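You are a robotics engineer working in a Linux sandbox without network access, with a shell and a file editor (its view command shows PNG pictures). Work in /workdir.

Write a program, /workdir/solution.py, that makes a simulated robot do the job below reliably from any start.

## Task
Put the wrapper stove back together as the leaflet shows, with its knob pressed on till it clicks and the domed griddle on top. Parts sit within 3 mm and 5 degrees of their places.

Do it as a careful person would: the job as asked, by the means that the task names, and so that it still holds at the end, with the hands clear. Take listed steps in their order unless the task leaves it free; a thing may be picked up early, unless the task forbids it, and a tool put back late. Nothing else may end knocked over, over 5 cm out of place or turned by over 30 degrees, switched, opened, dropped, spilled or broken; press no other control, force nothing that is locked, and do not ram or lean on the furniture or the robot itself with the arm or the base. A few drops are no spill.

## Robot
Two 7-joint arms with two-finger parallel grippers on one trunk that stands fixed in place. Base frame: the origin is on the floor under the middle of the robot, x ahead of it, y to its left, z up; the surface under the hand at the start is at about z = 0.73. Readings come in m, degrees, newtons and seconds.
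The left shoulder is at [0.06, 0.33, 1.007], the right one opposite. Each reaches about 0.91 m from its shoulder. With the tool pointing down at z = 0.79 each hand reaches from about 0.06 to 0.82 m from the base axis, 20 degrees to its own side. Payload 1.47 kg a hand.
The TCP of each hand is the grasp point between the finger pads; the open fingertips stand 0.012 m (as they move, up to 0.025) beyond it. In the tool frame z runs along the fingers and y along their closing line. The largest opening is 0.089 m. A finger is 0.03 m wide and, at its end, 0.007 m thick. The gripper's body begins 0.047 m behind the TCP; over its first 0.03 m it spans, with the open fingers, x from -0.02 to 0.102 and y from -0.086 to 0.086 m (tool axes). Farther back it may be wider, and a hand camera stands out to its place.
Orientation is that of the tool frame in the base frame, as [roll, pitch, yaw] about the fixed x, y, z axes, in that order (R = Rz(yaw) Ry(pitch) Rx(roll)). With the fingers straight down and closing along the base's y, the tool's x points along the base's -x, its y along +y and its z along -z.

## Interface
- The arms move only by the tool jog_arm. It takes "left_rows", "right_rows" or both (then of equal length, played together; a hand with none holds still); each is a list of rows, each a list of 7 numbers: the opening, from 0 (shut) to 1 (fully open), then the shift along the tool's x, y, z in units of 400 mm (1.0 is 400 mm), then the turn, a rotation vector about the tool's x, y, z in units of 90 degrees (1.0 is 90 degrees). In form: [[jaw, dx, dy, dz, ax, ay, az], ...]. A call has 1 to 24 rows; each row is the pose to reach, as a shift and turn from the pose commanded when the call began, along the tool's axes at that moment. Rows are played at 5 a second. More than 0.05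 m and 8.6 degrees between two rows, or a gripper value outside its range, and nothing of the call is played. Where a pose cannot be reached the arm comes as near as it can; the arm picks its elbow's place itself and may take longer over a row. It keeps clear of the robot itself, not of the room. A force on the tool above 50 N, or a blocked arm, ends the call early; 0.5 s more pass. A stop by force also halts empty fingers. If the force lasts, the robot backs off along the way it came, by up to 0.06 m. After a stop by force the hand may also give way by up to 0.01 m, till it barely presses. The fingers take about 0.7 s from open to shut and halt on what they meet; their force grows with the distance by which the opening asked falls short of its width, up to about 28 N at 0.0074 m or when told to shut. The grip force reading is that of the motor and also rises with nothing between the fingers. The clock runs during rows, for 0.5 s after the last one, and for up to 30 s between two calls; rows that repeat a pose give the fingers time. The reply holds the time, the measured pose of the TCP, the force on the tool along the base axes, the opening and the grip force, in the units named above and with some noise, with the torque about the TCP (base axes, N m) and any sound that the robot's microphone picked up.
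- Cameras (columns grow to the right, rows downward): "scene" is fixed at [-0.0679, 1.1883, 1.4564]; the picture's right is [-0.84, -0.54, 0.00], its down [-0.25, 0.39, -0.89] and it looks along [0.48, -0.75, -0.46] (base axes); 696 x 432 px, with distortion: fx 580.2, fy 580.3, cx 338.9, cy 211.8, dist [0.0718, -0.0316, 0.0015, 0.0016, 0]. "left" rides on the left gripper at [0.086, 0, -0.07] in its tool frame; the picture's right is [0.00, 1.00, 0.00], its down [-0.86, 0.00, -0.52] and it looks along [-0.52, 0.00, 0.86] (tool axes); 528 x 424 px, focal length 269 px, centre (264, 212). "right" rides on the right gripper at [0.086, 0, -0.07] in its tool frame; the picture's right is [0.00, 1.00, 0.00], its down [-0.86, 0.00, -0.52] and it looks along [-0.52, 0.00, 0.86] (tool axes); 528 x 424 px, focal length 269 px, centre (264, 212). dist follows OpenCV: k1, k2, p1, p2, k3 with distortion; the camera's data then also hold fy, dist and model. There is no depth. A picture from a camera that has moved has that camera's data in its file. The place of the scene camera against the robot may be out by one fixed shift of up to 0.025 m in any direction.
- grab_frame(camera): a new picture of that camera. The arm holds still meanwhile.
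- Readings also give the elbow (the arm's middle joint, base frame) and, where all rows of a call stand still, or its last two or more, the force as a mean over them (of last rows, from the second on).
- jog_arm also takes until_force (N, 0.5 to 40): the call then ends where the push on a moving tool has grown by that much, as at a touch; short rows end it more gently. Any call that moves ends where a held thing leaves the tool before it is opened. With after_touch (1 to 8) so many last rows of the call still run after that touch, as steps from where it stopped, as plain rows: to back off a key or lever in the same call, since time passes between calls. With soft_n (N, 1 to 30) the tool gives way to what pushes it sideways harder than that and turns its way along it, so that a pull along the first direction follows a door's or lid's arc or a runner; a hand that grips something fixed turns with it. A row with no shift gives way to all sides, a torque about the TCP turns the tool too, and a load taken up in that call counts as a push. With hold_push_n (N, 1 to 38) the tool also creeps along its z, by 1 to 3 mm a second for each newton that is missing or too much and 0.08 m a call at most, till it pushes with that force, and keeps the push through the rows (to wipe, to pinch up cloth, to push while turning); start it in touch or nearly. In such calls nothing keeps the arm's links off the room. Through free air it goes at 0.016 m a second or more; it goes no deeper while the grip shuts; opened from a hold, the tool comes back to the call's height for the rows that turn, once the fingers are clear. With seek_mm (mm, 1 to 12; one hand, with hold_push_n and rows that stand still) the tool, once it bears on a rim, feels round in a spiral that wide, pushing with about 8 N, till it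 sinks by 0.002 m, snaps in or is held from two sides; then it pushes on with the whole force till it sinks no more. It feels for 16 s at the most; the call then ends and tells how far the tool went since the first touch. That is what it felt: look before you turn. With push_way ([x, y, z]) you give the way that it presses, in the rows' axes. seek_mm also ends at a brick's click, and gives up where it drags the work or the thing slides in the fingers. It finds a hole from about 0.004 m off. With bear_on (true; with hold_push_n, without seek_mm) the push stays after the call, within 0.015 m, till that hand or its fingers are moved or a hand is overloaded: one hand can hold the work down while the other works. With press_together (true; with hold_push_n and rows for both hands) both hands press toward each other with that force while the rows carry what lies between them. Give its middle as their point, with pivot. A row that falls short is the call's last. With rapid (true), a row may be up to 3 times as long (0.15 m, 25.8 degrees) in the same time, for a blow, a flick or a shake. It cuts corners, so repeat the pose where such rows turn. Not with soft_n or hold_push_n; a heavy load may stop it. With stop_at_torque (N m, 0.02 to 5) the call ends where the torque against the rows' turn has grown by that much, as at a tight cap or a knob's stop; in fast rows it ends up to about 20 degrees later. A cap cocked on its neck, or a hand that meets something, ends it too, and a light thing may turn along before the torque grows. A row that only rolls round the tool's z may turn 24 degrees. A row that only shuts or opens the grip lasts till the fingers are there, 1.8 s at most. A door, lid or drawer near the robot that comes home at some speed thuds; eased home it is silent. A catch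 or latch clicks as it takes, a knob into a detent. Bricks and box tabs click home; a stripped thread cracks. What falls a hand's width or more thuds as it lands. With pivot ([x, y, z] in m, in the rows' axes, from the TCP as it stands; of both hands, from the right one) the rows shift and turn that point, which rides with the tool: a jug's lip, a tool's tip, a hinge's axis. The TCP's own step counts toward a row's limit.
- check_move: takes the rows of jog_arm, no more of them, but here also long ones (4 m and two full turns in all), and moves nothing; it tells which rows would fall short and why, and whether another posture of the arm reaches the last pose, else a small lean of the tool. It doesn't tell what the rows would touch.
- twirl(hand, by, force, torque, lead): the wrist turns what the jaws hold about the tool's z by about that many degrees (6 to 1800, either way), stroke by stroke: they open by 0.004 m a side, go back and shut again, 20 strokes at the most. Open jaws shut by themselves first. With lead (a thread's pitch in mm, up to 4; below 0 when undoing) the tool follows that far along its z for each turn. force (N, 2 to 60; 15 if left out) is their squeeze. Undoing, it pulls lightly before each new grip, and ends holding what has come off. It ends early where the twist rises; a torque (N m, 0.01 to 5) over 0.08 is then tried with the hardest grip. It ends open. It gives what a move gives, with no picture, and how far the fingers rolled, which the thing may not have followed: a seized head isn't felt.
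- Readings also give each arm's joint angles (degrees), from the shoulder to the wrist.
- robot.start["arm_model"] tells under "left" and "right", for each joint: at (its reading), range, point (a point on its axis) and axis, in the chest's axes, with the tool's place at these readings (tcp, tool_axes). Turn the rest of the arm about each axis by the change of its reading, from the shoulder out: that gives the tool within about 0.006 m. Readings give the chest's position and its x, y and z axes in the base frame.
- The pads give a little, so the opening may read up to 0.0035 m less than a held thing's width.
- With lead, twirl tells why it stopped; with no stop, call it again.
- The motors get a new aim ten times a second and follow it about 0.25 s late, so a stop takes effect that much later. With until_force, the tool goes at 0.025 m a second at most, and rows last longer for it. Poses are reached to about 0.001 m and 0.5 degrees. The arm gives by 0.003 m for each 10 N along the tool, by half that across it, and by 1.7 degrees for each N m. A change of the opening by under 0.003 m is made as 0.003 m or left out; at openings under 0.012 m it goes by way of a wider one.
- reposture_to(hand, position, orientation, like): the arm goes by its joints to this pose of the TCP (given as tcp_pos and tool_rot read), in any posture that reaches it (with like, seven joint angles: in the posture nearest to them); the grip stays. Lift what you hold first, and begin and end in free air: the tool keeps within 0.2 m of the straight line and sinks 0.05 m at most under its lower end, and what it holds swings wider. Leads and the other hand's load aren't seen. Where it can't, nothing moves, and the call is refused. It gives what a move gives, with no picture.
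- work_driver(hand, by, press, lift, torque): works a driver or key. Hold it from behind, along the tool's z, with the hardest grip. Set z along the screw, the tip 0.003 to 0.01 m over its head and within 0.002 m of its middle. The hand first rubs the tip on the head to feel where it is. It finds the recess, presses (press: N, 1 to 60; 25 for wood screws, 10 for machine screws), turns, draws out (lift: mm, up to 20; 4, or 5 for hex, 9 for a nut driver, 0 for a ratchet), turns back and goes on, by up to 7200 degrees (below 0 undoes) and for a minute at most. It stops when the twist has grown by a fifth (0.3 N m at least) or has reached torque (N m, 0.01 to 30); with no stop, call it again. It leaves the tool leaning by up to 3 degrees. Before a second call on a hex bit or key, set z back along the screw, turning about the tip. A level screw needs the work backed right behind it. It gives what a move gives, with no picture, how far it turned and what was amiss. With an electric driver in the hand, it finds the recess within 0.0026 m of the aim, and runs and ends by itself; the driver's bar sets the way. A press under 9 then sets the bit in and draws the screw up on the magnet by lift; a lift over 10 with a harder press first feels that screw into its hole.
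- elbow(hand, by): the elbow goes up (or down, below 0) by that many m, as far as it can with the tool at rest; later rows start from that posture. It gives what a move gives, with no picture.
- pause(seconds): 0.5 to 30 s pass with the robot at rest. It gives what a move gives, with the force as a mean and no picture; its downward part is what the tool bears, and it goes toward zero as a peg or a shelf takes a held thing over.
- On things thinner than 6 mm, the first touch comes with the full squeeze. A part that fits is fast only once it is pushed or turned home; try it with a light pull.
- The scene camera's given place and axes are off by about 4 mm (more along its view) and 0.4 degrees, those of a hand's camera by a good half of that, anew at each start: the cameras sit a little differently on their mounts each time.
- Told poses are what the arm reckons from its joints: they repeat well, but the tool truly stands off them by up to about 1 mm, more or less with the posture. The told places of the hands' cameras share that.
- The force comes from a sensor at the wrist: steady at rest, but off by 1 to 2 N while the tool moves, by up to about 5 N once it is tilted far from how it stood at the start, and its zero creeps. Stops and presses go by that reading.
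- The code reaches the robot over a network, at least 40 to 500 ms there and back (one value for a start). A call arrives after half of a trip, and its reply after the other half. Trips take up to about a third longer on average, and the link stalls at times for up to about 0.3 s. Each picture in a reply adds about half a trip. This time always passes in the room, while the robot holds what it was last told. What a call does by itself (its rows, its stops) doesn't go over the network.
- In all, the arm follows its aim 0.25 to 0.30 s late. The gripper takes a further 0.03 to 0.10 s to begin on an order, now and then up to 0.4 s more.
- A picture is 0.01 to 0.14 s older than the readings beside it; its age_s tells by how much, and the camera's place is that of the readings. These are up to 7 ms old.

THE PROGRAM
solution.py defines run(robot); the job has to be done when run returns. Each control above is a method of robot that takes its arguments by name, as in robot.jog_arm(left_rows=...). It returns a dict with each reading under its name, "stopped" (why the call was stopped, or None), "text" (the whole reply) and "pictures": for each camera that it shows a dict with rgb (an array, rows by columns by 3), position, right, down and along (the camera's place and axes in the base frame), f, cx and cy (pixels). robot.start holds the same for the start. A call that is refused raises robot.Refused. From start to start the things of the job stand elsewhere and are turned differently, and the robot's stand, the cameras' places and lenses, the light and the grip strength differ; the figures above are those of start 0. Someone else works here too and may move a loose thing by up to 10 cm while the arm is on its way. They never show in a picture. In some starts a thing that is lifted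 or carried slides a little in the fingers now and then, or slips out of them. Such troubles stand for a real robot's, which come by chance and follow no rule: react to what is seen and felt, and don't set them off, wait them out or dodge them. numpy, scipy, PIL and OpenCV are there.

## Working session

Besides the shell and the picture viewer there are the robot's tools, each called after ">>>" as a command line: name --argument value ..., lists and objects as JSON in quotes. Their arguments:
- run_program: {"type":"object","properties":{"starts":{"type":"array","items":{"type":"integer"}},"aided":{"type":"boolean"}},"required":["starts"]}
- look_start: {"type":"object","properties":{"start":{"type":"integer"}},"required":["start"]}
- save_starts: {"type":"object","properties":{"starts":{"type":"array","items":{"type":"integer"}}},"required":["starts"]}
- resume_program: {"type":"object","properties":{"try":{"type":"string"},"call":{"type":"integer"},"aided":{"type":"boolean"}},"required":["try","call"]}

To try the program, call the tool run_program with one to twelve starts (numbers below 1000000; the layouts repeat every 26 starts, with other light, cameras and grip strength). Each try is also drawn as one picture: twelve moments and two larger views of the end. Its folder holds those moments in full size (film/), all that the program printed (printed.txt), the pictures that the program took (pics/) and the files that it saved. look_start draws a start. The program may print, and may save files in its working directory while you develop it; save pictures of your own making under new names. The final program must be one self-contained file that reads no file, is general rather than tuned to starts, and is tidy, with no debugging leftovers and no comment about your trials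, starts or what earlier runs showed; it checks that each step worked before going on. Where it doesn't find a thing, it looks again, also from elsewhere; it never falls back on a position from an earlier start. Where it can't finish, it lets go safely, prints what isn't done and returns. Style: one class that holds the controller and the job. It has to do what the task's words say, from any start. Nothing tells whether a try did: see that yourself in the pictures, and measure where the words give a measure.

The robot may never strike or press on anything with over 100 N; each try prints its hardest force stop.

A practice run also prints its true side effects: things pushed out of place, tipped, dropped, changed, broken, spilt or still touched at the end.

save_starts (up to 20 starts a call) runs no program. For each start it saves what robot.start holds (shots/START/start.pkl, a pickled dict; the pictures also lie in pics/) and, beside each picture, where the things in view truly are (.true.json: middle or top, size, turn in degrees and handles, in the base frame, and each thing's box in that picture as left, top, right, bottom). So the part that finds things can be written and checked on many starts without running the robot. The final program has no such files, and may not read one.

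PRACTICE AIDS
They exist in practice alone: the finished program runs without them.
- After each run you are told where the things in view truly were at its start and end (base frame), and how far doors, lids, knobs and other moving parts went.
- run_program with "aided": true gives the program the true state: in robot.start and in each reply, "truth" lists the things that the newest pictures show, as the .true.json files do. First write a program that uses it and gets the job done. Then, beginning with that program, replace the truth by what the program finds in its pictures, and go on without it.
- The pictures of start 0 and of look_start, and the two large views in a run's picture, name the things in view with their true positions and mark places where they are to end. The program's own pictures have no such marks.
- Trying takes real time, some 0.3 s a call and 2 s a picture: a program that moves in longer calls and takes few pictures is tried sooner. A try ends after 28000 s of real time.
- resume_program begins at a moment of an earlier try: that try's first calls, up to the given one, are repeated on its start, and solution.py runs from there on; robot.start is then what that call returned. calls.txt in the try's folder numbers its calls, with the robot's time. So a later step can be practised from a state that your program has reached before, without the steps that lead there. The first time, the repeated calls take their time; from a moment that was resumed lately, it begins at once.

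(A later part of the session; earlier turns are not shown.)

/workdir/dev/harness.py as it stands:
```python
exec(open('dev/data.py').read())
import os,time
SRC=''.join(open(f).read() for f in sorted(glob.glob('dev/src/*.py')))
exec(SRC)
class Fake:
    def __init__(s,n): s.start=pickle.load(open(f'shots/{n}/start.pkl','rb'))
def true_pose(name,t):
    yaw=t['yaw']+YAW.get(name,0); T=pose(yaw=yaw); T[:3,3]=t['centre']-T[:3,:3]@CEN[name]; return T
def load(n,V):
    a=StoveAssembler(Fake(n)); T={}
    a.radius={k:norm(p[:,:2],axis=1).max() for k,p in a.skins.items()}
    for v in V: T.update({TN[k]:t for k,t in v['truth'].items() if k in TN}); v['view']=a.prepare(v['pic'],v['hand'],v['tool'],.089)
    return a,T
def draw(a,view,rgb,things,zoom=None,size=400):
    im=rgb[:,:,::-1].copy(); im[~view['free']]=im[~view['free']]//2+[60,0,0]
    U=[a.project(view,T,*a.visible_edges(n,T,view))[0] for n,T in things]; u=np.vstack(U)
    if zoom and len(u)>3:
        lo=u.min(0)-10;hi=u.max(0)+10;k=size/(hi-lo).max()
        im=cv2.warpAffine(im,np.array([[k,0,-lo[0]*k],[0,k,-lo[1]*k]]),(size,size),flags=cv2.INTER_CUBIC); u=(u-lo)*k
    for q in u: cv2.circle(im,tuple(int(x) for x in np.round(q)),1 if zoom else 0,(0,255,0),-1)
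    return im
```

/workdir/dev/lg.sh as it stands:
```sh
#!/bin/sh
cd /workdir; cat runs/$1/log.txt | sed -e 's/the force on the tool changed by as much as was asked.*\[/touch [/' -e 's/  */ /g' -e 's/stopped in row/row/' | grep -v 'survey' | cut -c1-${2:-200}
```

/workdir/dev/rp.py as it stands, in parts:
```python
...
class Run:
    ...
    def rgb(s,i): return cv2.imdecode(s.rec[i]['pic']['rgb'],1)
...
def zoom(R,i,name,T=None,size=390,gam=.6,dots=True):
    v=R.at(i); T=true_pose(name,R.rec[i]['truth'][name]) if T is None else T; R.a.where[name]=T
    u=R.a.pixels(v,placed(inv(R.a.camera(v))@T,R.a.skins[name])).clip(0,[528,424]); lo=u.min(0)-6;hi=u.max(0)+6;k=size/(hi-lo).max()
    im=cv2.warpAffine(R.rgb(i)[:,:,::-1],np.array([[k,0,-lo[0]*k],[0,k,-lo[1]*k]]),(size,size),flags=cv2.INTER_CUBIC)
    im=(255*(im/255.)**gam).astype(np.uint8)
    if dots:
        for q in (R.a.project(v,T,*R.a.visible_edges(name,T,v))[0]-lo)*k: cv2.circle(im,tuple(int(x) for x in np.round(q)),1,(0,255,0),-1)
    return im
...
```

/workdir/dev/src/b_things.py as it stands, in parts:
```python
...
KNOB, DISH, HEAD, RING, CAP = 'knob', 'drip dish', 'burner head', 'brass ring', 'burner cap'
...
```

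```bash
cd /workdir; dev/lg.sh 017_start20 150 | grep -E 'cap|call|LETGO' | head -42; echo; dev/lg.sh 017_start8 150 | grep cap | head -12
```

```text
 call 44 row 11 (right hand): touch []
 call 56 ['heard: snap']
 call 90 row 4 (right hand): touch []
 call 113 row 22 (right hand): touch []
 call 136 row 18 (right hand): touch []
[144 t348 p33] see burner cap right True sc 0.85 col 0.58 tilt 24 z 740.1 err [ 1.3 3.2 2.4 -0.9 0. ]
[146 t353 p34] see burner cap right False sc 0.33 col 0.73 tilt 24 z 740.1 err [ 1.3 3.2 2.4 -0.9 0. ]
[146 t353 p34] seek burner cap True [-1.5 1.4 -2.9 0. 0. ]
[148 t356 p35] see burner cap right True sc 0.61 col 0.78 tilt 18 z 736.6 err [ 0.3 1. -0.8 -6.9 0. ]
[150 t360 p36] see burner cap right True sc 0.62 col 0.78 tilt 18 z 736.6 err [ 0.2 0.7 -0.8 -6.9 0. ]
[150 t360 p36] CARRY burner cap right yaw 180>-30 pitch 15 [ 474. -328. 737.] > [687. -62. 846.]
[153 t367 p37] see burner cap right True sc 0.67 col 0.59 tilt 0 z 737.8 err [ 2.4 1. 0.8 -25. 0. ]
[161 t386 p38] held? burner cap [ -5.7 3.9 -2.8 -23.4 0. ]
[161 t386 p38] LETGO RuntimeError: the burner cap is askew in the fingers
 call 165 row 10 (right hand): touch []
[169 t407 p39] see burner cap right True sc 0.71 col 0.53 tilt 0 z 738.0 err [ 2.9 0.5 0. -25. 0. ]
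[171 t412 p40] see burner cap right True sc 0.68 col 0.68 tilt 0 z 738.0 err [ 0.3 0.6 -0. -25. 0. ]
[173 t416 p41] CARRY burner cap right yaw 119>165 pitch 8 [ 472. -327. 738.] > [687. -62. 846.]
[177 t426 p42] see burner cap right True sc 0.49 col 0.71 tilt 0 z 737.9 err [ 0.5 0.4 -0.1 -25. 0. ]
[185 t444 p43] held? burner cap [ 6.3 0.6 2.8 -24. 0. ]
[185 t444 p43] LETGO RuntimeError: the burner cap is askew in the fingers
 call 189 row 10 (right hand): touch []
[193 t466 p44] see burner cap right True sc 0.83 col 0.56 tilt 18 z 739.6 err [ 1.6 -1. 1.2 -8.1 0. ]
[195 t471 p45] see burner cap right False sc 0.38 col 0.66 tilt 18 z 739.6 err [ 1.6 -1. 1.2 -8.1 0. ]
[195 t471 p45] seek burner cap True [-2.2 -0.1 -3.7 -1. 0. ]
[197 t474 p46] see burner cap right True sc 0.69 col 0.54 tilt 0 z 738.0 err [ 2.4 2.3 -0. -26. 0. ]
[199 t478 p47] see burner cap right True sc 0.47 col 0.86 tilt 23 z 735.2 err [-1.9 0.8 -3.4 -2.5 0. ]
[201 t484 p48] CARRY burner cap right yaw -165>-15 pitch 22 [ 473. -327. 735.] > [687. -62. 846.]
[204 t490 p49] see burner cap right True sc 0.61 col 0.58 tilt 0 z 737.8 err [ 2.1 1.6 -0.2 -26. 0. ]
[212 t510 p50] held? burner cap [ -6.1 2.4 8.5 -17.7 0. ]
[212 t510 p50] LETGO RuntimeError: the burner cap is askew in the fingers
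 call 216 row 10 (right hand): touch []
[220 t530 p51] see burner cap right True sc 0.69 col 0.54 tilt 0 z 738.0 err [ 2.2 0.7 0. -29. 0. ]
[222 t536 p52] see burner cap right True sc 0.56 col 0.68 tilt 0 z 737.9 err [ 1.7 0.4 -0.1 -29. 0. ]
[224 t540 p53] CARRY burner cap right yaw 132>165 pitch 8 [ 475. -328. 738.] > [687. -62. 846.]
[227 t547 p54] see burner cap right True sc 0.59 col 0.64 tilt 0 z 737.9 err [ 1.3 0.2 -0.1 -29. 0. ]
[235 t565 p55] held? burner cap [ 4.4 1.2 -2.1 -28.3 0. ]
[235 t565 p55] LETGO RuntimeError: the burner cap is askew in the fingers
 call 239 row 10 (right hand): touch []
[243 t586 p56] see burner cap right True sc 0.64 col 0.65 tilt 0 z 738.0 err [ 2.4 -1.1 0. -29. 0. ]
[245 t591 p57] see burner cap right True sc 0.61 col 0.59 tilt 0 z 737.9 err [ 1.4 1.3 -0.1 -29. 0. ]
[247 t596 p58] CARRY burner cap right yaw -94>-15 pitch 8 [ 474. -327. 738.] > [687. -62. 846.]

[151 t408 p33] see burner cap left True sc 0.86 col 0.55 tilt 17 z 742.7 err [ 0.8 -2. 5.3 -7.3 0. ]
[153 t414 p34] see burner cap left True sc 0.68 col 0.68 tilt 0 z 738.0 err [ 0.7 -0.2 1. -24. 0. ]
[153 t414 p34] CARRY burner cap right yaw -24>-30 pitch 0 [ 422. -107. 738.] > [638. -14. 846.]
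[160 t434 p35] see burner cap right True sc 0.52 col 0.83 tilt 18 z 736.0 err [-0.7 -0.4 -1.4 -5.6 0. ]
[168 t453 p36] held burner cap slide [ 0.7 0. -0.5] [-0. -4.2 0. ] sc 0.53/0.77 err [ 0.5 -0.8 -0.9 -0. 0. ] stove [-0.3 -0.7 0.3 0. -0.1] rel [ 0.8 -
[170 t456 p37] held burner cap slide [-0.2 0.3 0.8] [ 0.4 -1.8 9.9] sc 0.42/0.79 err [ 1.3 -1.5 -2.4 1.3 0. ] stove [-0.4 -1.1 0.2 0.1 -0.1] rel [ 1.7
[172 t458 p38] held burner cap slide [ 1.2 0.1 -2.4] [-0.7 3. -1.8] sc 0.52/0.80 err [-1.1 -0.4 0.7 -0.1 0. ] stove [-0.4 -0.7 0.3 0.1 -0.1] rel [-0.7
[172 t458 p38] LETGO RuntimeError: the burner cap has slid too far in the fingers
[180 t481 p39] see burner cap right True sc 0.76 col 0.87 tilt 18 z 735.9 err [-0.5 -1.1 -1.5 -5.9 0. ]
[182 t486 p40] see burner cap right True sc 0.65 col 0.82 tilt 22 z 736.1 err [-0.4 -1.2 -1.5 -1.8 0. ]
[184 t491 p41] CARRY burner cap left yaw -179>-120 pitch 0 [ 424. -110. 736.] > [638. -14. 846.]
[190 t508 p42] see burner cap left True sc 0.57 col 0.78 tilt 18 z 736.8 err [-0.5 -0.7 -0.6 -5.6 0. ]
```

```bash
cd /workdir; sed -n '38,42p' runs/017_start17/calls.txt | cut -c1-300; dev/lg.sh 017_start20 150 | grep -E 'cap|call|LETGO' | sed -n '43,52p'; cat > dev/v5.py <<'E'
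exec(open('dev/rp.py').read())
R=Run('017_start13'); row=[zoom(R,i,HEAD,None,400,1,False) for i in (25,26,27,28)]
R=Run('017_start20'); n=len(R.rec); k=[e[2] for e in R.ev if e[1]==CAP]
im=[cv2.resize(R.rgb(i)[:,:,::-1],(400,321)) for i in (59,60,61,n-1)]
print([R.rec[i]['truth'].get(CAP) for i in (60,61,n-1)])
cv2.imwrite('o.png',np.vstack([np.hstack(row),np.hstack(im)]))
E
timeout 100 python3 dev/v5.py
```

```text
38 136.9 s reposture_to
39 139.9 s jog_arm
40 145.1 s jog_arm
41 147.6 s jog_arm
42 148.8 s jog_arm
[250 t603 p59] see burner cap right True sc 0.46 col 0.72 tilt 0 z 737.8 err [ 1.3 1.3 -0.2 -29. 0. ]
 call 256 row 7 (right hand): the held thing left the tool; the commanded pose is now the measured one ['heard: thud']
[256 t616 p59] LETGO RuntimeError: the right arm was stopped: row 7 (right hand): the held thing left the tool; the commanded pose is now the measured
 call 257 ['heard: thud']
[260 t623 p60] see burner cap right False sc 0.09 col 0.00 tilt 0 z 868.6 err [ 380.2 -180.3 810.6 -57.9 0. ]
[260 t623 p60] seek burner cap False 
[288 t708 p69] see burner cap right False sc 0.04 col 0.48 tilt 25 z 747.1 err [ 760.1 -111.7 688.4 -33.1 0. ]
[288 t708 p69] seek burner cap False 
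[314 t775 p77] seek burner cap False 
[341 t858 p85] seek burner cap False 
[{'name': 'burner cap', 'centre': [0.116, -0.119, 0.066], 'size': [0.038, 0.038, 0.016], 'yaw': -127.0, 'tilt': 58, 'foot_top_z': [0.042, 0.09]}, {'name': 'burner cap', 'centre': [0.116, -0.119, 0.066], 'size': [0.038, 0.038, 0.016], 'yaw': -127.0, 'tilt': 58, 'foot_top_z': [0.042, 0.09]}, {'name': 'burner cap', 'centre': [0.116, -0.119, 0.066], 'size': [0.038, 0.038, 0.016], 'yaw': -127.0, 'tilt': 58, 'foot_top_z': [0.042, 0.09]}]
```

View /workdir/o.png

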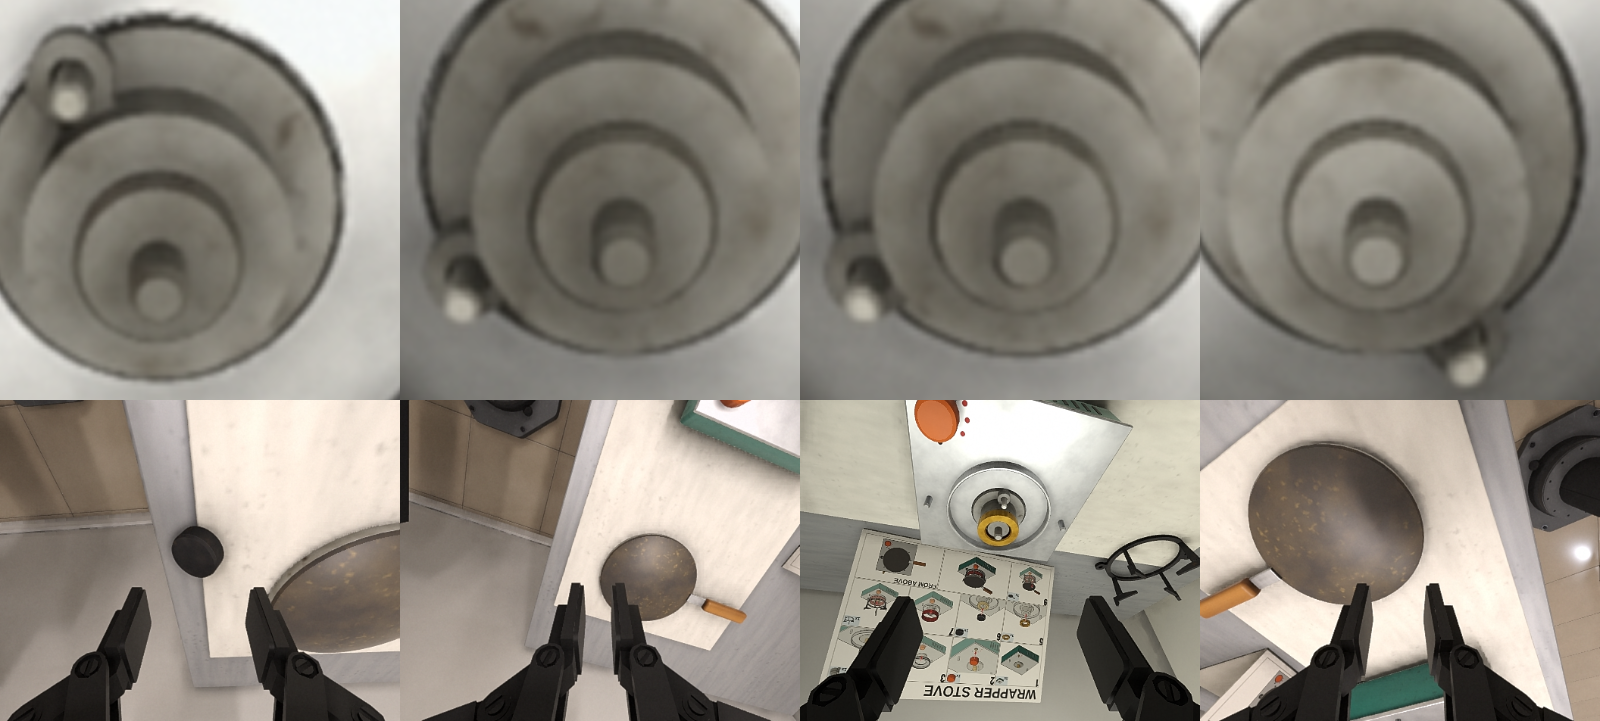

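```bash
cd /workdir && wc -l dev/src/*.py && cat dev/src/a_geo.py dev/src/b_things.py
```

```text
  282 dev/src/a_geo.py
   77 dev/src/b_things.py
  165 dev/src/c_motion.py
  286 dev/src/d_see.py
  120 dev/src/e_plan.py
  102 dev/src/f_look.py
  178 dev/src/g_job.py
 1210 total
"""Puts the wrapper stove back together with two arms and their hand cameras.

Every thing is described by a small solid model. The program finds the things by matching the
models' edges to the pictures, plans a grip that both ends of the move allow, measures the held part
against the stove in one picture, lowers it by touch and checks by sight that it sits.
Poses are 4 x 4 matrices; the models are written in mm, everything else is in m and degrees.
"""
from functools import cache
from itertools import product

import cv2
import numpy as np
from numpy.linalg import inv, norm
from scipy.optimize import least_squares
from scipy.spatial import cKDTree
from scipy.spatial.transform import Rotation

MM = 1e-3
HANDS = ('right', 'left')
TABLE_TOP = 0.730
BOARD_TOP = 0.738
FULL_OPENING = 0.089
HOVER = 0.045
SHOULDER = {'left': np.array([0.06, 0.33, 1.007]), 'right': np.array([0.06, -0.33, 1.007])}


# ---------------------------------------------------------------------------------- poses

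def unit(v):
    return v / np.maximum(norm(v, axis=-1, keepdims=True), 1e-12)


def dot(a, b):
    return (a * b).sum(-1)


def twist(v):
    """Pose(s) from a shift and a rotation vector (radians)."""
    v = np.asarray(v, float)
    T = np.tile(np.eye(4), v.shape[:-1] + (1, 1))
    T[..., :3, :3] = Rotation.from_rotvec(v[..., 3:]).as_matrix()
    T[..., :3, 3] = v[..., :3]
    return T


def untwist(T):
    return np.r_[T[:3, 3], Rotation.from_matrix(T[:3, :3]).as_rotvec()]


def pose(x=0.0, y=0.0, z=0.0, yaw=0.0):
    return twist([x, y, z, 0, 0, np.radians(yaw)])


def tool_down(yaw, pitch=0.0):
    """Fingers down. At yaw 0 the camera is on the robot's side; pitch leans the tips away from it."""
    return pose(yaw=yaw) @ twist([0, 0, 0, 0, np.radians(180 - pitch), 0])


def placed(T, points):
    """The points as seen from outside the frame(s) T."""
    return points @ np.swapaxes(T[..., :3, :3], -1, -2) + T[..., None, :3, 3]


def heading(T):
    return np.degrees(np.arctan2(-T[..., 0, 1], T[..., 1, 1]))


def tilt(T):
    return np.degrees(np.arccos(np.clip(T[..., 2, 2], -1, 1)))


def spread(shift, lift, lean, turn, frame=np.eye(4)):
    """The doubt in a pose as six moves (columns): mm across and along a frame's z, degrees of lean and turn."""
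    sizes = np.r_[np.r_[np.ones(2) * shift, lift] * MM, np.radians(np.r_[np.ones(2) * lean, turn])]
    return np.array([untwist(frame @ move @ inv(frame)) for move in twist(np.diag(sizes))]).T


# ---------------------------------------------------------------------------------- solids

def lathe(outline, x=0, y=0, smooth=(), fillet=0):
    """A counter-clockwise (r, z) outline swept round a vertical axis; smooth corners show no edge."""
    return dict(round=True, outline=np.array(outline, float) * MM, frame=pose(x * MM, y * MM), smooth=smooth,
                fillet=fillet * MM)


def prism(outline, width, yaw=0, y=0, fillet=0):
    """A convex counter-clockwise (x, z) outline drawn out along y and turned about z."""
    return dict(round=False, outline=np.array(outline, float) * MM, frame=pose(yaw=yaw) @ pose(y=y * MM),
                half=width * MM / 2, fillet=fillet * MM)


def block(x0, x1, z0, z1, width, y=0, fillet=0):
    return prism([(x0, z0), (x1, z0), (x1, z1), (x0, z1)], width, 0, y, fillet)


def peg(r, z0, z1, bevel, x=0, y=0):
    return lathe([(0, z0), (r, z0), (r, z1 - bevel), (r - bevel, z1), (0, z1)], x, y)


def tube(inner, outer, z0, z1, x=0, y=0, fillet=0):
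    return lathe([(inner, z0), (outer, z0), (outer, z1), (inner, z1)], x, y, fillet=fillet)


def sides(solid):
    """Start, end and outward normal of each side of a solid's outline."""
    a = solid['outline']
    b = np.roll(a, -1, axis=0)
    along = unit(b - a)
    return a, b, np.c_[along[:, 1], -along[:, 0]]


def between(a, b, count):
    return a + np.multiply.outer((np.arange(count) + 0.5) / count, np.subtract(b, a))


def circle(r, z, count):
    angle = between(0, 2 * np.pi, count)
    return np.c_[r * np.cos(angle), r * np.sin(angle), np.full(count, z)]


def skin(model, gap):
    """Points on the surface of a model, at most `gap` apart."""
    def steps(a, b):
        return np.linspace(a, b, int(norm(np.subtract(b, a)) / gap) + 2)

    points = []
    for solid in model:
        a, b, _ = sides(solid)
        rim = np.vstack([steps(p, q)[:-1] for p, q in zip(a, b)])
        if solid['round']:
            local = [circle(r, z, int(2 * np.pi * r / gap) + 1) for r, z in rim]
        else:
            ends = np.vstack([steps(p, a.mean(0)) for p in rim])
            ends = ends[np.unique(np.round(ends / gap), axis=0, return_index=True)[1]]
            local = [np.insert(rim, 1, y, axis=1) for y in steps(-solid['half'], solid['half'])]
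            local += [np.insert(ends, 1, y, axis=1) for y in (-solid['half'], solid['half'])]
        points.append(placed(solid['frame'], np.vstack(local)))
    return np.vstack(points)


def sharp_edges(solid, eye):
    """Points on a solid's edges and outlines as seen from `eye`, with their tangents and outward mitres."""
    a, b, normal = sides(solid)
    before = np.roll(normal, 1, axis=0)
    mitres = (normal + before) / (1 + dot(normal, before))[:, None]
    lines, runs = [], []
    if solid['round']:
        for k, ((r, z), (out, up)) in enumerate(zip(a, mitres)):
            if r > 0 and k not in solid['smooth']:
                ring = circle(1, 0, int(np.clip(r / MM * 1.6, 14, 110)))
                runs.append((ring * r + [0, 0, z], np.cross([0, 0, 1], ring), ring * out + [0, 0, up]))
        for (r, z0), (_, z1), (out, _) in zip(a, b, normal):
            if out > 0.97 and z1 - z0 > 3.5 * MM:
                for angle in np.arctan2(eye[1], eye[0]) + np.arccos(min(r / norm(eye[:2]), 1)) * np.array([-1, 1]):
                    x, y = np.cos(angle), np.sin(angle)
                    lines.append(((r * x, r * y, z0), (r * x, r * y, z1), (x, y, 0)))
    else:
        half = solid['half']
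        for (x0, z0), (x1, z1), (nx, nz), (mx, mz) in zip(a, b, normal, mitres):
            lines += [((x0, side * half, z0), (x1, side * half, z1), (nx, side, nz)) for side in (-1, 1)]
            lines.append(((x0, -half, z0), (x0, half, z0), (mx, 0, mz)))
    for p, q, mitre in np.array(lines).reshape(-1, 3, 3):
        count = int(np.clip(norm(q - p) / (4 * MM), 1, 40))
        runs.append((between(p, q, count), np.tile(unit(q - p), (count, 1)), np.tile(mitre, (count, 1))))
    return map(np.vstack, zip(*runs))


def edges(model, eye):
    """A model's edges from `eye`: points just outside the sharp ones, where fillets make them show, tangents.

    A wide fillet shows only where it is an outline.
    """
    found = []
    for solid in model:
        frame, own_eye = solid['frame'], placed(inv(solid['frame']), eye[None])[0]
        points, tangents, mitres = sharp_edges(solid, own_eye)
        across = unit(np.cross(tangents, points - own_eye))
        jut = dot(across, mitres)[:, None]
        shown = points - solid['fillet'] * (jut - jut.clip(-1, 1)) * across
        keep = (np.abs(jut[:, 0]) > 0.999) | (solid['fillet'] < 2 * MM)
        found.append((placed(frame, points + 0.04 * MM * mitres)[keep], placed(frame, shown)[keep],
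                      tangents[keep] @ frame[:3, :3].T))
    return map(np.vstack, zip(*found))


def hidden(model, points, eye):
    """Which points the model hides from `eye`."""
    hit = np.zeros(len(points), bool)
    with np.errstate(all='ignore'):
        for solid in model:
            a, b, normal = sides(solid)
            start = placed(inv(solid['frame']), points)
            ray = placed(inv(solid['frame']), eye[None]) - start
            if not solid['round']:
                faces = np.r_[np.insert(normal, 1, 0, axis=1), [[0, -1, 0], [0, 1, 0]]]
                rate = ray @ faces.T
                t = (np.r_[dot(normal, a), solid['half'], solid['half']] - start @ faces.T) / rate
                hit |= np.where(rate < 0, t, 0).max(1).clip(0) < np.where(rate >= 0, t, 1).min(1).clip(None, 1)
                continue
            for (r0, z0), (r1, z1) in zip(a, b):
                if z0 == z1:
                    t = (z0 - start[:, 2]) / ray[:, 2]
                    r = norm(start[:, :2] + t[:, None] * ray[:, :2], axis=1)
                    hit |= (t > 0) & (t < 1) & (r >= min(r0, r1)) & (r <= max(r0, r1))
                elif r0 + r1 > 0:
                    slope = (r1 - r0) / (z1 - z0)
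                    r, dr = r0 + slope * (start[:, 2] - z0), slope * ray[:, 2]
                    qa = dot(ray[:, :2], ray[:, :2]) - dr ** 2
                    qb = dot(start[:, :2], ray[:, :2]) - r * dr
                    root = np.sqrt(qb ** 2 - qa * (dot(start[:, :2], start[:, :2]) - r ** 2))
                    for t in ((-qb - root) / qa, (-qb + root) / qa):
                        z = start[:, 2] + t * ray[:, 2]
                        hit |= (t > 0) & (t < 1) & (z >= min(z0, z1)) & (z <= max(z0, z1))
    return hit


# ---------------------------------------------------------------------------------- the robot

RESTING = {'left': pose(0.28, 0.38, 1.03) @ tool_down(70), 'right': pose(0.31, -0.39, 1.03) @ tool_down(-70)}
READY = {'left': pose(0.42, 0.25, 1.02) @ tool_down(70), 'right': pose(0.50, -0.33, 1.02) @ tool_down(-70)}


def fingertip(opening):
    """How far the fingertips stand beyond the TCP; they swing forward as they shut."""
    return np.sqrt(0.055 ** 2 - (opening / 2 - 0.009) ** 2) - 0.030


def hand_shape(opening):
    """Fingertips, fingers, knuckles, body, camera and wrist as blocks in the tool frame."""
    half, tip = opening / MM / 2, fingertip(opening) / MM
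    fingers = [block(-reach, reach, tip - back, tip - front, thick, side * (half + thick / 2))
               for reach, front, back, thick in ((15, 0, 14, 7), (15, 14, 38, 13), (17, 38, 70, 24))
               for side in (-1, 1)]
    return fingers + [block(-20, 20, -110, -45, 110 + 1.4 * half), block(20, 105, -120, -50, 100),
                      block(-50, 50, -290, -85, 110)]


@cache
def hand_boxes(opening):
    """The lowest and the highest corner of each block of the hand."""
    corners = [skin([solid], 1) for solid in hand_shape(opening)]
    return np.array([(points.min(0), points.max(0)) for points in corners])


@cache
def hand_skin(opening):
    return skin(hand_shape(opening), 0.015)


def arm_joints(hand, tools):
    """Joint angles of the elbow-up posture for tool pose(s), and the reach that is left to spare."""
    upper, upper_bend = np.hypot(0.0525, 0.293), np.arctan2(0.0525, 0.293)
    fore, fore_bend = np.hypot(0.0775, 0.3425), np.arctan2(0.0775, 0.3425)
    x, z = tools[..., :3, 0], tools[..., :3, 2]
    forearm = flange = tools[..., :3, 3] - 0.2468 * z - SHOULDER[hand]
    for _ in range(5):
        offset = unit(forearm - dot(forearm, z)[..., None] * z)
        wrist = flange - 0.076 * offset
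        far = norm(wrist, axis=-1)
        span = far.clip(0.1, upper + fore - 1e-6)
        bearing, dip = np.arctan2(wrist[..., 1], wrist[..., 0]), np.arccos(wrist[..., 2] / far)
        shoulder = dip - upper_bend - np.arccos((upper ** 2 + span ** 2 - fore ** 2) / (2 * upper * span))
        slope = dip + fore_bend + np.arccos((fore ** 2 + span ** 2 - upper ** 2) / (2 * fore * span))
        forearm = np.stack([np.sin(slope) * np.cos(bearing), np.sin(slope) * np.sin(bearing), np.cos(slope)], -1)
    elbow_axis = np.stack([-np.sin(bearing), np.cos(bearing), 0 * bearing], -1)
    wrist_axis = unit(np.cross(forearm, z))
    roll = np.arctan2(dot(np.cross(elbow_axis, wrist_axis), forearm), dot(elbow_axis, wrist_axis))
    spin = np.arctan2(dot(np.cross(offset, x), z), dot(offset, x))
    side = 1 if hand == 'right' else -1
    angles = [side * bearing, shoulder, 0 * far, slope - shoulder, side * roll, np.arccos(dot(forearm, z)), side * spin]
    return np.degrees(np.stack(angles, -1)), upper + fore - far


def strain(hand, tools):
    """How awkward tool pose(s) are for an arm; infinite where it can't safely take them.

    The right upper arm must not lean far back, as its elbow would then swing out to the wall.
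    """
    angles, spare = arm_joints(hand, tools)
    spin, back = np.abs(angles[..., 6]), -angles[..., 1] * (hand == 'right')
    allowed = (spare > 0.012) & (spin < 168) & (back < 16) & (angles[..., 3] < 165) & (angles[..., 5] > 20)
    return np.where(allowed, 0.02 / spare.clip(0.012) + (spin - 145).clip(0) / 40 + back.clip(0) / 15, np.inf)


# ---------------------------------------------------------------------------------- the things

STOVE, FURNITURE, FINGERS = 'stove body', 'furniture', 'fingers'
KNOB, DISH, HEAD, RING, CAP = 'knob', 'drip dish', 'burner head', 'brass ring', 'burner cap'
GUARD, SUPPORT, GRIDDLE = 'wind guard', 'pan support', 'griddle'
ORDER = (KNOB, DISH, HEAD, RING, CAP, GUARD, SUPPORT, GRIDDLE)

# Each model stands on z = 0. The stove's origin is on the burner's axis and its x runs to its back;
# the head's eye lies toward its -x, the support's eyes and the griddle's handle along their x. The
# furniture is the room to keep out of, as seen from the stove: the leaflet, the wall and the fridge.
# The fingers are the ends of the fully open ones, in the tool frame.
MODELS = {
    STOVE: [block(-126.7, 90.1, 59.2, 66, 217.8), block(-126.4, 89.8, 5, 59.2, 215.8, fillet=6),
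            peg(36.6, 66, 72.8, 2.2), peg(10, 72.8, 88.8, 1.7), peg(3, 72.8, 99.8, 1, -31),
            peg(4, 66, 83.5, 1.6, 0, 92), peg(4, 66, 83.5, 1.6, 0, -92),
            tube(0, 7, 66, 66.3, -98, -78), peg(4, 66.3, 81.7, 1, -98, -78)],
    FURNITURE: [prism([(140, 0), (380, 0), (380, 270), (260, 270)], 480, y=-20),
                block(-400, 380, 0, 700, 10, -585), block(-180, 380, 0, 700, 10, 640)],
    FINGERS: [solid for side in (-1, 1) for solid in (block(-14.5, 14.5, -24, 10.3, 2.8, side * 45.8),
                                                      block(-14.7, 14.7, -2, 10.5, 4.8, side * 49.6))],
    KNOB: [lathe([(0, 0), (18.8, 0), (18, 17.7), (15, 20), (0, 20)])],
    DISH: [lathe([(37.3, 0), (68.1, 0), (67.8, 15.2), (66.1, 15.2), (65.4, 3), (37.3, 3)])],
    HEAD: [tube(0, 23.9, 0, 23.8), peg(15, 23.8, 30.6, 1.6), peg(5, 30.6, 45.6, 1.55), tube(3.9, 7.55, 0, 10.8, -31)],
    RING: [tube(17, 25.65, 0, 11.15)],
    CAP: [lathe([(0, 0), (18.9, 0), (18.9, 11.3), (18.05, 14.6), (0, 15)])],
    GUARD: [tube(61.1, 64, 0, 35.7)],
    SUPPORT: [tube(69.6, 79, 1, 6.9), tube(4.75, 11, 1, 6.9, 92.05), tube(4.75, 11, 1, 6.9, -92.05)] + [
        prism(outline, 5.8, yaw) for yaw in (45, 135, 225, 315) for outline in (
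            [(70.1, 6.9), (78.8, 6.9), (83.7, 55.2), (70.8, 55.2)],
            [(70.8, 55.2), (93.8, 55.2), (93.8, 67.4), (40, 67.4), (40, 61.6)],
            [(86.7, 67.4), (93.8, 67.4), (93.8, 77.5), (91.1, 77.5), (86.7, 71)])],
    GRIDDLE: [lathe([(0, 0), (85, 0), (85, 8.6), (68, 15.4), (51, 20.6), (34, 25), (17, 27.3), (0, 28)],
                    smooth=(3, 4, 5, 6)),
              block(79, 109, 12.7, 17, 15), block(109, 189.6, 14.5, 26, 21.8, fillet=1.6)],
}
BOARD_MIDDLE, BOARD_HALF = np.array([-0.043, 0, 0]), np.array([0.170, 0.450])
EYED = (HEAD, SUPPORT)

# How to know a thing: the height (mm) of its clearest circles, the least share of its edges that
# has to show, and the ranges of hue (degrees), saturation and brightness (1 is the board's).
LOOKS = {
    STOVE: (71, 0.4, (-30, 330), (0, 0.3), (0.25, 2)),
    KNOB: (17.5, 0.45, (3, 32), (0.4, 1), (0.2, 2)),
    DISH: (16, 0.5, (-30, 330), (0, 0.2), (0.3, 2)),
    HEAD: (26, 0.4, (-30, 330), (0, 0.2), (0.28, 0.92)),
    RING: (11, 0.45, (33, 68), (0.2, 1), (0.25, 2)),
    CAP: (14, 0.45, (-30, 330), (0, 0.45), (0, 0.42)),
    GUARD: (36, 0.5, (-15, 16), (0.3, 1), (0.1, 1.2)),
    SUPPORT: (4, 0.45, (-30, 330), (0, 0.5), (0, 0.5)),
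    GRIDDLE: (9, 0.5, (-30, 330), (0, 0.8), (0.1, 0.72)),
}

# The turns (degrees) about its axis that leave a thing looking the same.
ANY_TURN = tuple(range(0, 360, 15))
SYMMETRY = {STOVE: (0,), KNOB: ANY_TURN, DISH: ANY_TURN, HEAD: (0,), RING: ANY_TURN, CAP: ANY_TURN,
            GUARD: ANY_TURN, SUPPORT: (0, 180), GRIDDLE: (0,)}

# Where each part belongs on the stove: x, y, z (mm) and its turn.
SEATS = {KNOB: (-98, -78, 68, 0), DISH: (0, 0, 66, 0), HEAD: (0, 0, 72.6, 0), RING: (0, 0, 96.6, 0),
         CAP: (0, 0, 107.8, 0), GUARD: (0, 0, 69.6, 0), SUPPORT: (0, 0, 66, 90), GRIDDLE: (0, 0, 133.6, 90)}

# How each part is taken, the fingers closing along a radius (mm): the width between them, their
# opening before, their middle's distance from the axis, the height of their tips, how much of a
# tip's half width has something under it, and the directions that the radius may have. The heavy
# parts are held along an arm or the handle, as they would swivel between the pads if held across.
GRIPS = {
    KNOB: (38, 58, 0, 4, 15, ANY_TURN),
    DISH: (4, 22, 67, 5.5, 15, ANY_TURN),
    HEAD: (10, 30, 0, 32.5, 15, ANY_TURN),
    RING: (52, 72, 0, 2.5, 15, ANY_TURN),
    CAP: (38, 58, 0, 2.5, 15, ANY_TURN),
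    GUARD: (4, 22, 62.5, 19, 15, ANY_TURN),
    SUPPORT: (54, 70, 67.8, 53, 0, (45, 135, 225, 315)),
    GRIDDLE: (82, 89, 149, 18, 8, (0,)),
}
```

```bash
cd /workdir && cat dev/src/c_motion.py
```

```text
class StoveAssembler:
    """Controls the robot and does the job."""

    def __init__(self, robot):
        self.robot = robot
        self.state = robot.start
        self.opening = {hand: FULL_OPENING for hand in HANDS}
        self.mount = {hand: inv(self.tool(hand)) @ self.told_camera(robot.start['pictures'][hand]) for hand in HANDS}
        self.skins = {name: skin(model, 0.012 if name == FURNITURE else 0.005) for name, model in MODELS.items()}
        self.radius = {name: norm(points[:, :2], axis=1).max() for name, points in self.skins.items()}
        self.foot = {name: MODELS[name][0]['outline'][:, 0].max() for name in ORDER}
        self.where = {}
        self.views = {name: [] for name in ORDER}
        self.mounted = []
        self.held = None
        self.clicked = False
        self.random = np.random.default_rng(0)

    # ------------------------------------------------------------------------------ moving

    def tool(self, hand):
        T = pose(*self.state[hand + '_tcp_pos'])
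        T[:3, :3] = Rotation.from_euler('xyz', self.state[hand + '_tool_rot'], degrees=True).as_matrix()
        return T

    def jog(self, hand, moves, **options):
        """Plays moves given from the present pose; tells whether all of them ran."""
        scale = np.repeat([0.4, np.pi / 2], 3)
        rows = [[self.opening[hand] / FULL_OPENING, *(untwist(move) / scale).tolist()] for move in moves]
        self.state = self.robot.jog_arm(**{hand + '_rows': rows}, **options)
        return not self.state['stopped']

    def set_opening(self, hand, opening):
        self.opening[hand] = float(np.clip(opening, 0, FULL_OPENING))
        self.jog(hand, [np.eye(4)] * 4)

    def glide(self, hand, waypoints, step=0.035, **options):
        """Goes through the tool poses in straight lines; tells whether nothing stopped it."""
        path = [self.tool(hand)]
        for waypoint in waypoints:
            move = untwist(inv(path[-1]) @ waypoint)
            count = int(max(norm(move[:3]) / step, np.degrees(norm(move[3:])) / 7.5)) + 1
            path += list(path[-1] @ twist(np.outer(np.arange(1, count + 1) / count, move)))
        path = np.array(path[1:] + path[-1:])
        return all(self.jog(hand, inv(self.tool(hand)) @ path[k:k + 22], **options) for k in range(0, len(path), 22))

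    def move(self, hand, waypoints, step=0.035):
        if not self.glide(hand, waypoints, step):
            raise RuntimeError(f'the {hand} arm was stopped: {self.state["stopped"]}')

    def reposture(self, hand, goal):
        """Goes to a pose in free air by the joints, into the elbow-up posture."""
        angles = Rotation.from_matrix(goal[:3, :3]).as_euler('xyz', degrees=True)
        self.state = self.robot.reposture_to(hand=hand, position=goal[:3, 3].tolist(), orientation=angles.tolist(),
                                             like=arm_joints(hand, goal)[0].tolist())

    def obstacles(self, without=None):
        return np.vstack([np.zeros((1, 3))] + [placed(T, self.skins[name]) for name, T in self.where.items()
                                               if name != without])

    def floor(self, points):
        """The height of the board, or of the table beside it, under the points."""
        on_board = np.abs(placed(inv(self.where[FURNITURE]), points) - BOARD_MIDDLE)[:, :2] < BOARD_HALF + 0.002
        return np.where(on_board.all(1), BOARD_TOP, TABLE_TOP)

    @staticmethod
    def cells(points):
        """The cells of a relief map under the points."""
        index = np.clip((points[..., :2] + 1.5) / 0.005, 0, 599).astype(int)
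        return index[..., 0], index[..., 1]

    def relief(self, without=None):
        """A map of the heights that a moving hand and its load have to stay above."""
        points = self.obstacles(without)
        heights = np.full((600, 600), BOARD_TOP + 0.075, np.float32)
        np.maximum.at(heights, self.cells(points), points[:, 2])
        return cv2.dilate(heights, cv2.getStructuringElement(cv2.MORPH_ELLIPSE, (7, 7))) + 0.012

    def sunk(self, relief, poses, body):
        """How far a body (points) at each of the poses has to rise to clear the relief."""
        points = placed(poses, body)
        return (relief[self.cells(points)] - points[..., 2]).max(-1)

    def route(self, hand, start, end, relief, body, anchor):
        """Waypoints that rise, cross above the relief and come down, or None if the arm can't.

        `anchor`, a point in the tool frame, goes straight unless something stands in the way.
        """
        side = 1 if hand == 'left' else -1
        wrist_turn = side * np.diff(arm_joints(hand, np.array([start, end]))[0][:, 6])[0]
        turn = heading(end) - heading(start)
        turn += 360 * np.round((wrist_turn - turn) / 360)
        lean = untwist(inv(start) @ pose(yaw=-turn) @ end) * [0, 0, 0, 1, 1, 1]
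        first, last = placed(start, anchor[None])[0], placed(end, anchor[None])[0]
        count = int(max(norm(last - first) / 0.03, abs(turn) / 7, np.degrees(norm(lean)) / 7)) + 2
        share = np.linspace(0, 1, count)
        straight = twist(np.outer(share, [0, 0, 0, 0, 0, np.radians(turn)])) @ start @ twist(np.outer(share, lean))
        straight[:, :3, 3] = first + np.outer(share, last - first) - straight[:, :3, :3] @ anchor
        best = (np.inf, None)
        for bow in np.array([(0, 0), (-5, 0), (0, -5), (5, 0), (-10, 0), (-7, -7), (-10, -14)]) * [0.01, 0.01 * side]:
            path = straight.copy()
            path[:, :2, 3] += np.outer(np.sin(np.pi * share).clip(0) ** 0.5, bow)
            for _ in range(3):
                level = (path[:, 2, 3] + self.sunk(relief, path, body)).max()
                path[:, 2, 3] = np.maximum(path[:, 2, 3], level)
                short = (0.016 - arm_joints(hand, path)[1]).clip(0, 0.03)
                path[:, :2, 3] += unit(SHOULDER[hand][:2] - path[:, :2, 3]) * short[:, None]
            cost = path[:, 2, 3].mean() + 0.3 * norm(bow)
            angles, spare = arm_joints(hand, path)
            if (cost < best[0] and spare.min() > 0.01 and np.abs(np.diff(angles[:, 6])).max() < 40
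                    and (hand == 'left' or angles[:, 1].min() > -24)
                    and self.sunk(relief, path, body).max() < 0.004):
                best = (cost, [*path, end])
        return best[1]

    def way(self, hand, start, end, name=None, grip=None):
        """The route for the empty hand, or for the hand with a part in the given grip."""
        body, anchor = hand_skin(FULL_OPENING if name is None else GRIPS[name][0] * MM), np.zeros(3)
        if name is not None:
            body, anchor = np.r_[body, placed(inv(grip), self.skins[name][::3])], inv(grip)[:3, 3]
        return self.route(hand, start, end, self.relief(name), body, anchor)

    def travel(self, hand, goal, name=None, grip=None):
        """Takes the hand, and the part that it holds, to a pose by a way above everything."""
        path = self.way(hand, self.tool(hand), goal, name, grip)
        if path is None:
            raise RuntimeError(f'the {hand} hand finds no free way')
        self.move(hand, path, 0.045 if name is None else 0.025)
        if name is None and abs(self.state[hand + '_joint angles'][2]) > 22:
            self.reposture(hand, goal)

    def parked(self, hand):
        return norm(self.tool(hand)[:3, 3] - RESTING[hand][:3, 3]) < 0.02

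    def park(self, hand):
        if not self.parked(hand):
            self.travel(hand, READY[hand])
            self.reposture(hand, RESTING[hand])

    def call_on(self, hand):
        """Leaves the room over the table to one hand."""
        self.park(HANDS[1 - HANDS.index(hand)])
        if self.parked(hand):
            self.reposture(hand, READY[hand])

    def viewpoint(self, hand, target, distance, yaw):
        """A tool pose, turned as near to `yaw` as suits the arm, that shows the target above the fingers."""
        yaws, pitches = (grid.ravel() for grid in np.meshgrid(np.arange(-180, 180, 15), np.arange(-20, 31, 10)))
        aim = placed(self.mount[hand], distance * unit(np.array([[0, -0.22, 1]])))[0]
        tools = np.array([tool_down(yaw + turn, pitch) for turn, pitch in zip(yaws, pitches)])
        tools[:, :3, 3] = target - tools[:, :3, :3] @ aim
        rise = self.sunk(self.relief(), tools, hand_skin(FULL_OPENING)).clip(0) + 0.01
        tools[:, 2, 3] += rise
        cost = strain(hand, tools) + np.abs(yaws) / 60 + (pitches / 30) ** 2 + rise / 0.05
        if np.isinf(cost.min()):
            raise RuntimeError(f'the {hand} camera cannot be brought over {target.round(2)}')
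        return tools[cost.argmin()]

    @staticmethod
    def told_camera(picture):
        T = pose(*picture['position'])
        T[:3, :3] = Rotation.from_matrix(np.c_[picture['right'], picture['down'], picture['along']]).as_matrix()
        return T
```

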